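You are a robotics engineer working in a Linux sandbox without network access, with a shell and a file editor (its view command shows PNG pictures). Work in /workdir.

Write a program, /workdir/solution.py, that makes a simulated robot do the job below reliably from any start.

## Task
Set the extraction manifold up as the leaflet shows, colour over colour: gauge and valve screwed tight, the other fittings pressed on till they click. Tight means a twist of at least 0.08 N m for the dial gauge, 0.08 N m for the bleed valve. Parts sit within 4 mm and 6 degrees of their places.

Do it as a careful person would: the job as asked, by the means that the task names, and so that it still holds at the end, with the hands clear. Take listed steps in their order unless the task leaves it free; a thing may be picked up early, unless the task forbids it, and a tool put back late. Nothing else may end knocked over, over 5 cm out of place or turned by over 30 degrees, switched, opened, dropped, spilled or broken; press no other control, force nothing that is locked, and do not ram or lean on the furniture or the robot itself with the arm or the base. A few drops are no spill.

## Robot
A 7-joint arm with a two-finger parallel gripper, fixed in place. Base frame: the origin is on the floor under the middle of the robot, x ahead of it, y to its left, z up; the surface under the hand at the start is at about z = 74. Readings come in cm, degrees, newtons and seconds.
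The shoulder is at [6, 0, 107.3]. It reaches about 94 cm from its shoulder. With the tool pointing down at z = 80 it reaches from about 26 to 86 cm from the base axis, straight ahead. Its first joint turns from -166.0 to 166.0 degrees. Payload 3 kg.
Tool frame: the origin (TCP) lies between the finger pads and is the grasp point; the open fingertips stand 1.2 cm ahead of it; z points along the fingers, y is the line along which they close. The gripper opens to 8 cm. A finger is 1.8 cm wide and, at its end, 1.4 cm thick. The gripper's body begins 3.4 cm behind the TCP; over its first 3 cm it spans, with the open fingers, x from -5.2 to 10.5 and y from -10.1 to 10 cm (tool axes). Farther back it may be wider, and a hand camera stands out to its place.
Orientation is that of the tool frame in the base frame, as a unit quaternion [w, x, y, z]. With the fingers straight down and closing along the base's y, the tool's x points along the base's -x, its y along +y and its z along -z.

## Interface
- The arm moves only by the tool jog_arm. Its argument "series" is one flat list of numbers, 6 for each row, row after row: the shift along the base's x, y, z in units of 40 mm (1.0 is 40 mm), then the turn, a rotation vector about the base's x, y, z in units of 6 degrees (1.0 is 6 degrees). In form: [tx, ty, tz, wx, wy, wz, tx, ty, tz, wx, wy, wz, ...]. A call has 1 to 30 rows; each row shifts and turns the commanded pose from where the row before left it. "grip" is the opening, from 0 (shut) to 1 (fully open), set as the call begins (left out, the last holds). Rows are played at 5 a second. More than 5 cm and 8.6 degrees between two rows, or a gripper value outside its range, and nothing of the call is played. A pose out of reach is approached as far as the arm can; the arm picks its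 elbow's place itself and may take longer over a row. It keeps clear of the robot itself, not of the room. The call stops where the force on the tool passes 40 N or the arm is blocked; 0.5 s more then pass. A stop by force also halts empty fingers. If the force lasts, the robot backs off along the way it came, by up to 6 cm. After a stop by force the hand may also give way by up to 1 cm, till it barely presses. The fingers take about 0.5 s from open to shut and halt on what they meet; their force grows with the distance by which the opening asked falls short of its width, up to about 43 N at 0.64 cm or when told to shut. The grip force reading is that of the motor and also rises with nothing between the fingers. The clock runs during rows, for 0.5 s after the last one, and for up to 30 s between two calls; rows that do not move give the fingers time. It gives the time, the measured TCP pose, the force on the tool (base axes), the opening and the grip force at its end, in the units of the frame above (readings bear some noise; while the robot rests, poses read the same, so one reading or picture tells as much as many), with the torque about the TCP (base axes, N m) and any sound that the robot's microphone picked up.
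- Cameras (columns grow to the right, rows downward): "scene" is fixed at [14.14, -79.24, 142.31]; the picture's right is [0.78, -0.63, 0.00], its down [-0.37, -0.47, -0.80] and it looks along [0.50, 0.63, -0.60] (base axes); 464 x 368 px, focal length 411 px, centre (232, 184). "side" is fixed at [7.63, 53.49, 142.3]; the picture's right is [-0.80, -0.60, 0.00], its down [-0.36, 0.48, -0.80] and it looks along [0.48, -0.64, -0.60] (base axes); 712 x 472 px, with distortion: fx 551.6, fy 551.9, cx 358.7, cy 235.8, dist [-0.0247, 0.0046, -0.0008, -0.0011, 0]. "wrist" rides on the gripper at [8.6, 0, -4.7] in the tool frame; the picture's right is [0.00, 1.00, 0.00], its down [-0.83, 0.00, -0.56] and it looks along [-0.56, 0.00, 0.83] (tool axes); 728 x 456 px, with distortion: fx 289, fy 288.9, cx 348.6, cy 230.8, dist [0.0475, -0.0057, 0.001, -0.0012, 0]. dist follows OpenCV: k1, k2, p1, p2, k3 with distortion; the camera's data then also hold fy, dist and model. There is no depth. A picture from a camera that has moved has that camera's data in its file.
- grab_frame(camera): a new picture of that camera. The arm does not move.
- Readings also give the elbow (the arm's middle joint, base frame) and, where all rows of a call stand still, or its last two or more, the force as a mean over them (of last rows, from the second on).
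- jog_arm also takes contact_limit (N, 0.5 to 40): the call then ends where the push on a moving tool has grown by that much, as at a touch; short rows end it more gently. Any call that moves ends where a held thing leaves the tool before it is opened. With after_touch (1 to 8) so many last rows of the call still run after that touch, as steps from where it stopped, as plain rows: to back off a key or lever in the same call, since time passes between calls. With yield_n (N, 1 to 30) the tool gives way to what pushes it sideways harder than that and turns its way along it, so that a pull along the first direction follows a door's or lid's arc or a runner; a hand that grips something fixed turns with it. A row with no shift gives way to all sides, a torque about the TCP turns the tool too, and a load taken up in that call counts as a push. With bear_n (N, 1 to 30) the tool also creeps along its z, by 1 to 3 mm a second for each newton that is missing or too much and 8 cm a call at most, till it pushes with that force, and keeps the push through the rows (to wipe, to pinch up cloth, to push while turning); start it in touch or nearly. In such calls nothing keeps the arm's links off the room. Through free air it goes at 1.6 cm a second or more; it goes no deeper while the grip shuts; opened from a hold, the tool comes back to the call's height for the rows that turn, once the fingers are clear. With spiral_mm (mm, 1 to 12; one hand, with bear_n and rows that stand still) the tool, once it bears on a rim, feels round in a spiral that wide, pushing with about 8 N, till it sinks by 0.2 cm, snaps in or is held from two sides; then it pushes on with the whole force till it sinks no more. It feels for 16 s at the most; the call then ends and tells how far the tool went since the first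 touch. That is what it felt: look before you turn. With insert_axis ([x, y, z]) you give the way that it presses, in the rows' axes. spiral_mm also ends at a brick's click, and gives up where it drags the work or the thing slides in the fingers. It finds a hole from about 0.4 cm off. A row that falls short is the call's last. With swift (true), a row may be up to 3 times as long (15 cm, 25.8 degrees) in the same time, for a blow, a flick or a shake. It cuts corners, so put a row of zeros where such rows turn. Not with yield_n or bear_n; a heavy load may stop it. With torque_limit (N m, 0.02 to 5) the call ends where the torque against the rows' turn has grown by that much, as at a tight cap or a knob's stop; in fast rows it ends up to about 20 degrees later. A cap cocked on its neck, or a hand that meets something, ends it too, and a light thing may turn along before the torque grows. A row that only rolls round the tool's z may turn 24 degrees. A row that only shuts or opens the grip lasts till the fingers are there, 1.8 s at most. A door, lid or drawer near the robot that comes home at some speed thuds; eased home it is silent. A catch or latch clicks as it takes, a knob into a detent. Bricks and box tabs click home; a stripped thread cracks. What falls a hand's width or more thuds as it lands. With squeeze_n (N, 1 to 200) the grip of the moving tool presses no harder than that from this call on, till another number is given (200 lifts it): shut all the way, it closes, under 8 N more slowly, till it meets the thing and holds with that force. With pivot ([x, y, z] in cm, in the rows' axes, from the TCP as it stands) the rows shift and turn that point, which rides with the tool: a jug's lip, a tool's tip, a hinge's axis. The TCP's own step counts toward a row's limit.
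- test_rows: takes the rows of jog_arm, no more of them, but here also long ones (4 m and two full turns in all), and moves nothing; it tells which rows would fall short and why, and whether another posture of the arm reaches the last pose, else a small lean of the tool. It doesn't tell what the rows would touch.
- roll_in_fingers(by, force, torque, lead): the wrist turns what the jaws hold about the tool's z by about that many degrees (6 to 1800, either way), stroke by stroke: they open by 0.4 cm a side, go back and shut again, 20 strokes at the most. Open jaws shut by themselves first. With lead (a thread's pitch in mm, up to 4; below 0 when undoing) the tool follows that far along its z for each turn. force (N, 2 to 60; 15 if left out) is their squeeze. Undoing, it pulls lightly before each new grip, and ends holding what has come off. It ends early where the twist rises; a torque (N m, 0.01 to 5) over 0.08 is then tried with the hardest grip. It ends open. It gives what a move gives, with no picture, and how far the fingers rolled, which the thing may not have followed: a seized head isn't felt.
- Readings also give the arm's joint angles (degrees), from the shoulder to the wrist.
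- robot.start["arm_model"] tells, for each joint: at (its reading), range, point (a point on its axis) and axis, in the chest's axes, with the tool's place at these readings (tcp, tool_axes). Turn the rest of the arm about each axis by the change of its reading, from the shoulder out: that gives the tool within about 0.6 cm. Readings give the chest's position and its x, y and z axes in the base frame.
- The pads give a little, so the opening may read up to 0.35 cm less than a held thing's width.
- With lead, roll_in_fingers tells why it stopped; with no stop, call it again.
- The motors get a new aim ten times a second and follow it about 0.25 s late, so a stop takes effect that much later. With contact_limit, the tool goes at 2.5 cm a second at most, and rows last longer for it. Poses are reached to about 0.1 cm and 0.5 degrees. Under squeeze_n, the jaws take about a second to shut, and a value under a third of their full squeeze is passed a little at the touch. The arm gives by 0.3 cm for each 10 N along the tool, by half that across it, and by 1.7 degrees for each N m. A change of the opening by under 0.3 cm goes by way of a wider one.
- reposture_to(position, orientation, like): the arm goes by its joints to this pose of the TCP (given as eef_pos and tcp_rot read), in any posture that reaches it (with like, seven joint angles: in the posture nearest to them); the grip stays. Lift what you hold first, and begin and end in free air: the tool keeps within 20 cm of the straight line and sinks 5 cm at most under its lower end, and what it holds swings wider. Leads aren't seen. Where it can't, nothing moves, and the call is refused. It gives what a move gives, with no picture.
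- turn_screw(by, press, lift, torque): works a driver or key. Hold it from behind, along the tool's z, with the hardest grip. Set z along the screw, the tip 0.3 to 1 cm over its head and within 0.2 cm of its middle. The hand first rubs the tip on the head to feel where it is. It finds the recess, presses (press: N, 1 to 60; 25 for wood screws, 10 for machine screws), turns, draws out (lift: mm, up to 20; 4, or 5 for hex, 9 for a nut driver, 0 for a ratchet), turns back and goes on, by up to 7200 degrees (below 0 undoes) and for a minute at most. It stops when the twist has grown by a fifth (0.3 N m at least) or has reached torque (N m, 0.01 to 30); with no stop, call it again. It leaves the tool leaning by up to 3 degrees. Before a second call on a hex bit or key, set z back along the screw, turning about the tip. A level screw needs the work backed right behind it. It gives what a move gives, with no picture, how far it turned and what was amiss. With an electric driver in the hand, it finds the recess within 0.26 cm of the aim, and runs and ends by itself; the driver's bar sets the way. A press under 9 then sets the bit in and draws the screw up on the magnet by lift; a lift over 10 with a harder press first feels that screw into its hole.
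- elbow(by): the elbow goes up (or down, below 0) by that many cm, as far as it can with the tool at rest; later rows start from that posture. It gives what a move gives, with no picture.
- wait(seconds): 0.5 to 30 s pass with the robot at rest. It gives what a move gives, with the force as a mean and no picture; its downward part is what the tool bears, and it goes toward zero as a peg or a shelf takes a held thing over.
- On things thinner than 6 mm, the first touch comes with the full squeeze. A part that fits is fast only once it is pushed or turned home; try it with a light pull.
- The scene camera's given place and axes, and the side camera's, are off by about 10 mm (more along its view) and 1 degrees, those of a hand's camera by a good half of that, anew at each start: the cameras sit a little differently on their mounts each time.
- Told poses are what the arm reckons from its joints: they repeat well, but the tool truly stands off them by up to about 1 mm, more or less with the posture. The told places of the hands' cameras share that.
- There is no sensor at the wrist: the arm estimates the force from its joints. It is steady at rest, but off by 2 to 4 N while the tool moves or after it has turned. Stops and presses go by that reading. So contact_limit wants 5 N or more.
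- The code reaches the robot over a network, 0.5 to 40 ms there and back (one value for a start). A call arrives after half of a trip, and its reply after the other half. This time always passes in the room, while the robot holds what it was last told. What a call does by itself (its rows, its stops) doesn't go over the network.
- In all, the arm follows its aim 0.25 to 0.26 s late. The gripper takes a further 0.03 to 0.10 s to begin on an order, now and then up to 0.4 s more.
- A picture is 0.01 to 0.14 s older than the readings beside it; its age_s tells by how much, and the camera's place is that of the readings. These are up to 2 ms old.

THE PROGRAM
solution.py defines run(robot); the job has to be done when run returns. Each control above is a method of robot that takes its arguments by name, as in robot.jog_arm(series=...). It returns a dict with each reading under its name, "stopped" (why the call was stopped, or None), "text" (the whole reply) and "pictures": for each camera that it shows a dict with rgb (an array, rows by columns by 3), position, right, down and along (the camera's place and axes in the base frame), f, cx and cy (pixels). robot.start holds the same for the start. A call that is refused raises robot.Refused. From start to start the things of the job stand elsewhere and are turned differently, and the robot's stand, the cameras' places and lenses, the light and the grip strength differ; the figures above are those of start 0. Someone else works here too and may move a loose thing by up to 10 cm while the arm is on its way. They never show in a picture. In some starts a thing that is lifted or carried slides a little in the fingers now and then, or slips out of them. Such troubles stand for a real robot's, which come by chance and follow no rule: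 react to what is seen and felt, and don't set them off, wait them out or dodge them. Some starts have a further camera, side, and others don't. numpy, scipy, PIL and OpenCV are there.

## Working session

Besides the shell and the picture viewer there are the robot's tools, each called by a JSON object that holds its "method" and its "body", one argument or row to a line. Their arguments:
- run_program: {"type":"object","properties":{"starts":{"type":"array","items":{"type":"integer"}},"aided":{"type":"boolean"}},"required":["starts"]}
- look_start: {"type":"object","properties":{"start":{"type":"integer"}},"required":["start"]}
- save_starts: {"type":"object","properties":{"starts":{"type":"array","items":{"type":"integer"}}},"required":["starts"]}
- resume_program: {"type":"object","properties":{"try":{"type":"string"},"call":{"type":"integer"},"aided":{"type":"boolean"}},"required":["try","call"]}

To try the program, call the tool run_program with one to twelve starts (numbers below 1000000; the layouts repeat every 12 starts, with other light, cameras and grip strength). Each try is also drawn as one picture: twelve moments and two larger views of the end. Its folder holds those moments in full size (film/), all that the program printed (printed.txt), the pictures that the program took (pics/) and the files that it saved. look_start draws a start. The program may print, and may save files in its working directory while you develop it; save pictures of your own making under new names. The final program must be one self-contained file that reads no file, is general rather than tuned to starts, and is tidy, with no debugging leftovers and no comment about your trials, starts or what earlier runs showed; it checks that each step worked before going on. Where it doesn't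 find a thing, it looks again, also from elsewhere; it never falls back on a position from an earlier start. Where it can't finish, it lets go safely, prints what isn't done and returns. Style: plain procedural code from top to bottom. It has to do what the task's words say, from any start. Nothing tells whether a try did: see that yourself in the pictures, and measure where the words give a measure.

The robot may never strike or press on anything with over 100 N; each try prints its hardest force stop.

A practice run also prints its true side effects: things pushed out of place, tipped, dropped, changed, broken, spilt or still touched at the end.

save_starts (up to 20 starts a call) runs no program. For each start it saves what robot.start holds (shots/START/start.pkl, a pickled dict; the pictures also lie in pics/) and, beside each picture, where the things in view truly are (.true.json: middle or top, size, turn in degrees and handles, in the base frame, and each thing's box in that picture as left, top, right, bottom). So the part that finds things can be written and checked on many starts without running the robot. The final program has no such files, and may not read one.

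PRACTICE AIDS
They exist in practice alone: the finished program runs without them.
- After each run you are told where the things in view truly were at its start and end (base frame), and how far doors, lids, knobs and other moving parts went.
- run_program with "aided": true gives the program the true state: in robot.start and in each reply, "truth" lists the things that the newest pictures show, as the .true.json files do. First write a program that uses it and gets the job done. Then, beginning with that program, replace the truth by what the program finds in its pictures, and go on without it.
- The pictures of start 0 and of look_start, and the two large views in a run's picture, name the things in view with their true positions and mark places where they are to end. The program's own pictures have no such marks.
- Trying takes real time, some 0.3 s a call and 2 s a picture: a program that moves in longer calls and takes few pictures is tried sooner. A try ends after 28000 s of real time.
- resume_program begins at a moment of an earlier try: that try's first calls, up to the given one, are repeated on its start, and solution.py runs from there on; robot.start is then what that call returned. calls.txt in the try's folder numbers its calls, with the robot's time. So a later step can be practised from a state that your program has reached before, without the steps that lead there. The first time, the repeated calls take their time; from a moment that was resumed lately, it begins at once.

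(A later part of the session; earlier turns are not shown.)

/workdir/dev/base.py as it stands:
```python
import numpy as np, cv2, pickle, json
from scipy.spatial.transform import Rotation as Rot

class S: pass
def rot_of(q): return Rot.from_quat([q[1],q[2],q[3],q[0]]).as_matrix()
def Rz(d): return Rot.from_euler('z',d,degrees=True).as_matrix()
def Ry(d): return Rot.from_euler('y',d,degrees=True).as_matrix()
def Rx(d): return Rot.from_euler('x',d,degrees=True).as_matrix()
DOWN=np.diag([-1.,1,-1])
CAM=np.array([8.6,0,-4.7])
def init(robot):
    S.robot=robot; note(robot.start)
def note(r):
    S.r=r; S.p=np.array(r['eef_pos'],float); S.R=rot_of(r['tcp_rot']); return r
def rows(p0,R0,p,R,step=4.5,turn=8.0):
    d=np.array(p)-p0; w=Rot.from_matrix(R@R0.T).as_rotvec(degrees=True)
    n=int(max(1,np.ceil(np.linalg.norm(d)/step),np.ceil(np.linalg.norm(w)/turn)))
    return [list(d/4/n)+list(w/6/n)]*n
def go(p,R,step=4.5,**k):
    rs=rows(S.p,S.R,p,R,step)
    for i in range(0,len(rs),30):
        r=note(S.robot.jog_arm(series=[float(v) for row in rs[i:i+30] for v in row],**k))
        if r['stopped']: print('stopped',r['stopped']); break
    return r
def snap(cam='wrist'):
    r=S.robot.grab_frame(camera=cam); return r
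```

```bash
cd /workdir; cat > dev/tri.py <<'EOF'
import sys; sys.path.insert(0,'dev')
from base import *
np.set_printoptions(precision=2,suppress=True,linewidth=200)
L={v['name']:v for v in pickle.load(open('runs/004_start0/views.pkl','rb'))}
x=np.r_[0.113,-0.034,-0.847,np.radians([0.099,-0.197,0.286])]
def cam(n):
    w=L[n]['pic']; M=np.c_[w['right'],w['down'],w['along']]; u,s,vt=np.linalg.svd(M); R=u@vt
    return w['position']+R@x[:3], R@Rot.from_rotvec(x[3:]).as_matrix(), np.array([[w['f'],0,w['cx']],[0,w['fy'],w['cy']],[0,0,1]]), w['dist']
def ray(n,a,b):
    P,R,K,D=cam(n); q=cv2.undistortPoints(np.array([[[727-a%728,455-b%456]]],float),K,D)[0,0]; d=R@np.r_[q,1]; return P,d/np.linalg.norm(d)
def tri(name,O,*obs):
    A=np.zeros((3,3)); b=np.zeros(3); rs=[ray(*o) for o in obs]
    for P,d in rs: M=np.eye(3)-np.outer(d,d); A+=M; b+=M@P
    X=np.linalg.solve(A,b); e=max(np.linalg.norm(np.cross(X-P,d)) for P,d in rs)
    print(f'{name:14s}',Rz(O[2]).T@(X-[O[0],O[1],74]),round(e,2))
def onz(name,O,z,*o):
    P,d=ray(*o); X=P+d*(74+z-P[2])/d[2]; print(f'{name:14s}',Rz(O[2]).T@(X-[O[0],O[1],74]))
def ony(name,O,y,*o):
    P,d=ray(*o); R=Rz(O[2]); P=R.T@(P-[O[0],O[1],74]); d=R.T@d; print(f'{name:14s}',P+d*(y-P[1])/d[1])
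def onx(name,O,y,*o):
    P,d=ray(*o); R=Rz(O[2]); P=R.T@(P-[O[0],O[1],74]); d=R.T@d; print(f'{name:14s}',P+d*(y-P[0])/d[0])
if __name__=='__main__':
    O=(70.5,-36.2,-108)
    tri('FL',O,('lid_a',885,348),('lid_b',203,754),('lid_top',313,257))
    tri('FR',O,('lid_a',1331,346),('lid_b',555,751),('lid_top',523,266),('lid_d',497,1101))
    tri('BL',O,('lid_a',950,181),('lid_d',194,1256),('lid_top',321,159))
    tri('reddot',O,('lid_a',1013,321),('lid_b',304,739),('lid_d',404,1247),('lid_c',1033,691))
    tri('bluedot',O,('lid_a',1203,319),('lid_b',453,738),('lid_d',461,1137),('lid_c',1084,767))
    tri('greyL',O,('lid_a',955,275),('lid_b',262,711),('lid_d',334,1275))
    tri('redport',O,('lid_a',1017,274),('lid_b',309,710),('lid_d',369,1222))
    tri('blueport',O,('lid_a',1198,273),('lid_b',447,709),('lid_c',1116,745))
    tri('greyR',O,('lid_a',1260,272),('lid_b',494,709),('lid_c',1149,783))
    tri('gaugeport',O,('lid_a',990,203),('lid_b',291,675),('lid_d',272,1217))
    tri('valveport',O,('lid_a',1161,202),('lid_b',418,674),('lid_c',1163,710))
    tri('nipport',O,('lid_a',1243,201),('lid_b',479,674),('lid_c',1221,754))
    tri('tabtop',O,('lid_a',1087,215),('lid_b',365,672),('lid_d',358,1146),('lid_c',1110,675))
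    ony('tabL',O,1.3,'lid_a',1060,215); ony('tabR',O,1.3,'lid_a',1116,215)
    ony('platebot',O,-5.45,'lid_b',380,766)
    onz('legL',O,0,'lid_b',254,774);onz('legR',O,0,'lid_b',503,772);onz('leg',O,0,'fit_f',550,1582);onz('leg',O,0,'fit_f',659,1575); onz('leg',O,0,'fit_b',70,573); onz('leg',O,0,'fit_b',295,568)
    print('rack'); O=(69.9,18.8,-88)
    tri('FL',O,('rack_top',253,310),('rack_a',971,320),('rack_b',249,749),('rack_c',1090,824))
    tri('FR',O,('rack_top',506,309),('rack_a',1248,319),('rack_b',512,746))
    tri('BL',O,('rack_top',260,203),('rack_a',996,223),('rack_b',283,693),('rack_c',991,773))
    tri('baseFL',O,('rack_a',974,346),('rack_b',239,806),('rack_c',1095,906))
    tri('reddot',O,('rack_top',305,259),('rack_a',1033,270),('rack_b',312,718),('rack_c',1077,758))
    tri('bluedot',O,('rack_top',452,259),('rack_a',1183,269),('rack_b',448,716),('rack_c',1139,684))
    tri('redhole',O,('rack_top',304,284),('rack_a',1030,295),('rack_b',307,732),('rack_c',1101,768))
    tri('bluehole',O,('rack_top',453,284),('rack_a',1186,294),('rack_b',453,731),('rack_c',1157,689))
    tri('handletop',O,('rack_top',379,218),('rack_a',1108,200),('rack_b',379,644),('rack_c',1091,647))
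    ony('hL',O,2.2,'rack_top',335,218);ony('hR',O,2.2,'rack_top',423,218);onz('hb',O,9.7,'rack_top',379,211);onz('hf',O,9.7,'rack_top',379,227)
    ony('lowhole',O,-1.9,'rack_b',312,773); ony('topbot',O,-3.8,'rack_b',380,753)
    tri('post',O,('rack_b',274,792),('rack_c',1094,861))
    print('tank'); O=(61.6,-10,-110)
    tri('foot',O,('tank_top',295,226),('tank_a',1020,259),('tank_b',302,733),('tank_c',1123,672))
    tri('foot',O,('tank_top',465,224),('tank_a',1194,258),('tank_b',458,731),('tank_c',1169,838))
    tri('foot',O,('tank_top',293,298),('tank_a',1006,333),('tank_b',285,786),('tank_c',1063,682))
    tri('label',O,('tank_a',1135,348),('tank_b',406,781));tri('label',O,('tank_a',1228,347),('tank_b',492,780))
    onz('in',O,11.5,'tank_top',530,180);onz('in',O,11.5,'tank_top',549,332); onz('out',O,11.5,'tank_top',556,338)
    print('gasket'); O=(56.4,15,-99)
    tri('FL',O,('gas_top',200,351),('gas_a',871,364),('gas_b',243,779))
    tri('FR',O,('gas_top',560,348),('gas_a',1346,357),('gas_b',626,659))
    tri('FLin',O,('gas_top',224,328),('gas_a',911,334),('gas_b',274,741))
    print('tray'); O=(49.5,-39,-113)
    tri('FL',O,('fit_top',212,323),('fit_a',997,322),('fit_c',994,766),('fit_e',1147,1257))
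    tri('FR',O,('fit_top',562,316),('fit_b',505,795),('fit_d',516,1240),('fit_f',294,1745))
    tri('BR',O,('fit_top',545,163),('fit_b',465,636),('fit_f',541,1713))
    tri('gauge',O,('fit_top',246,188),('fit_a',1062,162),('fit_b',124,628),('fit_e',1002,1138))
    tri('valve',O,('fit_top',385,189),('fit_a',1203,167),('fit_b',285,634),('fit_e',1059,1092))
    tri('nipple',O,('fit_top',463,183),('fit_a',1294,150),('fit_b',366,620),('fit_f',445,1570))
    tri('stopB',O,('fit_top',530,188),('fit_b',445,646),('fit_f',473,1655))
    tri('stopF',O,('fit_top',540,281),('fit_b',462,736),('fit_f',350,1666))
    tri('green',O,('fit_top',226,287),('fit_a',1031,248),('fit_b',33,725),('fit_e',1103,1161))
    tri('yellow',O,('fit_top',470,283),('fit_a',1336,244),('fit_b',365,719),('fit_f',345,1585))
    for n,a,b in [('lev top',1133,1180),('lev bot',1133,1214),('lev front',1138,1197),('lev back',1126,1197),('band',1103,1183)]: onx(n,O,-8.2,'fit_e',a,b)
    print('stand'); O=(83.7,17,-101)
    tri('FL',O,('tube_a',954,351),('tube_b',212,814),('tube_top',278,321))
    tri('FR',O,('tube_a',1260,345),('tube_b',546,810),('tube_top',470,283))
    tri('ytube',O,('tube_a',992,194),('tube_b',272,653),('tube_c',985,738))
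    tri('gtube',O,('tube_a',1215,190),('tube_b',485,652),('tube_top',439,192))
    tri('gcart',O,('tube_a',985,279),('tube_b',256,725),('tube_c',1073,795))
    tri('rcart',O,('tube_a',1238,274),('tube_b',514,723),('tube_c',1173,661))
    for n,a,b in [('band top',344,667),('band bot',345,689)]: ony(n,O,2.3-.8,'tube_b',a,b)
    for n,a,b in [('band top',343,748),('band bot',343,766),('bot',343,790),('flangeL',322,724),('flangeR',364,724),('bodyL',329,755),('bodyR',358,755)]: ony(n,O,-2.3-(.75 if 'bo' in n[-3:] or 'top' in n else 0),'tube_b',a,b)
EOF
python3 dev/tri.py
```

```text
FL             [-10.56  -5.35   3.82] 0.06
FR             [10.54 -5.42  3.67] 0.14
BL             [-10.67   5.38   3.75] 0.09
reddot         [-4.85 -4.17  3.74] 0.05
bluedot        [ 4.74 -4.2   3.75] 0.06
greyL          [-8.09 -1.95  4.42] 0.06
redport        [-4.86 -1.98  4.46] 0.06
blueport       [ 4.76 -1.99  4.44] 0.02
greyR          [ 8.   -1.97  4.42] 0.04
gaugeport      [-7.28  2.85  4.5 ] 0.04
valveport      [3.37 2.85 4.44] 0.04
nipport        [8.45 2.86 4.44] 0.03
tabtop         [-1.1   1.05  5.62] 0.12
tabL           [-2.7   1.3   5.31]
tabR           [0.5  1.3  5.26]
platebot       [ 0.01 -5.45  2.62]
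legL           [-9.06 -3.63  0.  ]
legR           [ 8.91 -3.69  0.  ]
leg            [ 8.34 -3.11  0.  ]
leg            [9.24 6.98 0.  ]
leg            [-9.5  -3.23  0.  ]
leg            [ 8.76 -3.47  0.  ]
rack
FL             [-8.   -3.4   4.53] 0.24
FR             [ 8.04 -3.52  4.57] 0.05
BL             [-7.94  3.38  4.59] 0.06
baseFL         [-9.23 -3.97  0.28] 0.05
reddot         [-4.81 -0.35  4.6 ] 0.03
bluedot        [ 4.83 -0.36  4.6 ] 0.08
redhole        [-4.81 -1.98  4.57] 0.02
bluehole       [ 4.8  -1.98  4.52] 0.04
handletop      [0.02 1.42 9.49] 0.07
hL             [-2.77  2.2   5.53]
hR             [2.89 2.2  5.4 ]
hb             [0.03 1.78 9.7 ]
hf             [0.03 0.97 9.7 ]
lowhole        [-4.86 -1.9   0.96]
topbot         [-0.02 -3.8   4.28]
post           [-7.37 -2.86  0.18] 0.02
tank
foot           [-8.83  3.67 -0.07] 0.06
foot           [ 8.85  3.74 -0.02] 0.09
foot           [-8.75 -3.55 -0.06] 0.1
label          [ 2.11 -5.23  2.43] 0.02
label          [ 9.2  -5.13  2.44] 0.02
in             [ 9.69  4.68 11.5 ]
in             [ 9.9  -4.65 11.5 ]
out            [10.26 -4.98 11.5 ]
gasket
FL             [-10.97  -5.61   0.87] 0.02
FR             [10.84 -5.58  0.99] 0.05
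FLin           [-9.58 -4.31  1.05] 0.06
tray
FL             [-10.17  -4.49   1.93] 0.09
FR             [11.42 -4.29  1.89] 0.07
BR             [11.31  5.59  1.98] 0.05
gauge          [-7.26  3.21  4.96] 0.05
valve          [0.55 3.29 4.39] 0.11
nipple         [4.88 3.31 5.49] 0.13
stopB          [9.35 3.38 3.55] 0.07
stopF          [ 9.38 -2.08  3.57] 0.08
green          [-8.09 -2.17  4.97] 0.14
yellow         [ 4.97 -2.05  5.02] 0.08
lev top        [-8.2 -3.6  4.2]
lev bot        [-8.2  -3.68  2.15]
lev front      [-8.2  -3.87  3.26]
lev back       [-8.2  -3.32  3.15]
band           [-8.2  -2.23  3.78]
stand
FL             [-9.01 -4.6   3.01] 0.03
FR             [ 8.7  -4.69  3.7 ] 0.02
ytube          [-6.66  2.35  9.01] 0.03
gtube          [6.49 2.39 9.11] 0.06
gcart          [-6.31 -2.5   7.59] 0.05
rcart          [ 6.88 -2.4   7.63] 0.1
band top       [-2.13  1.5   8.56]
band bot       [-2.18  1.5   6.88]
band top       [-1.88 -3.05  6.46]
band bot       [-1.98 -3.05  5.01]
bot            [-2.13 -3.05  2.8 ]
flangeL        [-2.99 -2.3   7.46]
flangeR        [-0.78 -2.3   7.46]
bodyL          [-2.85 -2.3   5.02]
bodyR          [-1.19 -2.3   5.02]
```

```bash
cd /workdir; cat > dev/zoom.py <<'EOF'
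import cv2, numpy as np, pickle, sys
def crop(rgb,x0,y0,w,h,k): return cv2.resize(np.ascontiguousarray(rgb[::-1,::-1,::-1][y0:y0+h,x0:x0+w]),None,fx=k,fy=k,interpolation=cv2.INTER_CUBIC)
if __name__=='__main__':
    L={v['name']:v['pic']['rgb'] for v in pickle.load(open('runs/004_start0/views.pkl','rb'))}
    a=crop(L['fit_f'],280,130,240,230,3); b=crop(L['fit_e'],220,130,240,230,3)
    c=crop(L['lid_a'],190,170,240,180,3); d=crop(L['tube_c'],220,250,240,180,3)
    cv2.imwrite('v/z.png',np.vstack([np.hstack([a,b]),np.hstack([c,d])]))
EOF
python3 dev/zoom.py
```

```text
(no output)
```

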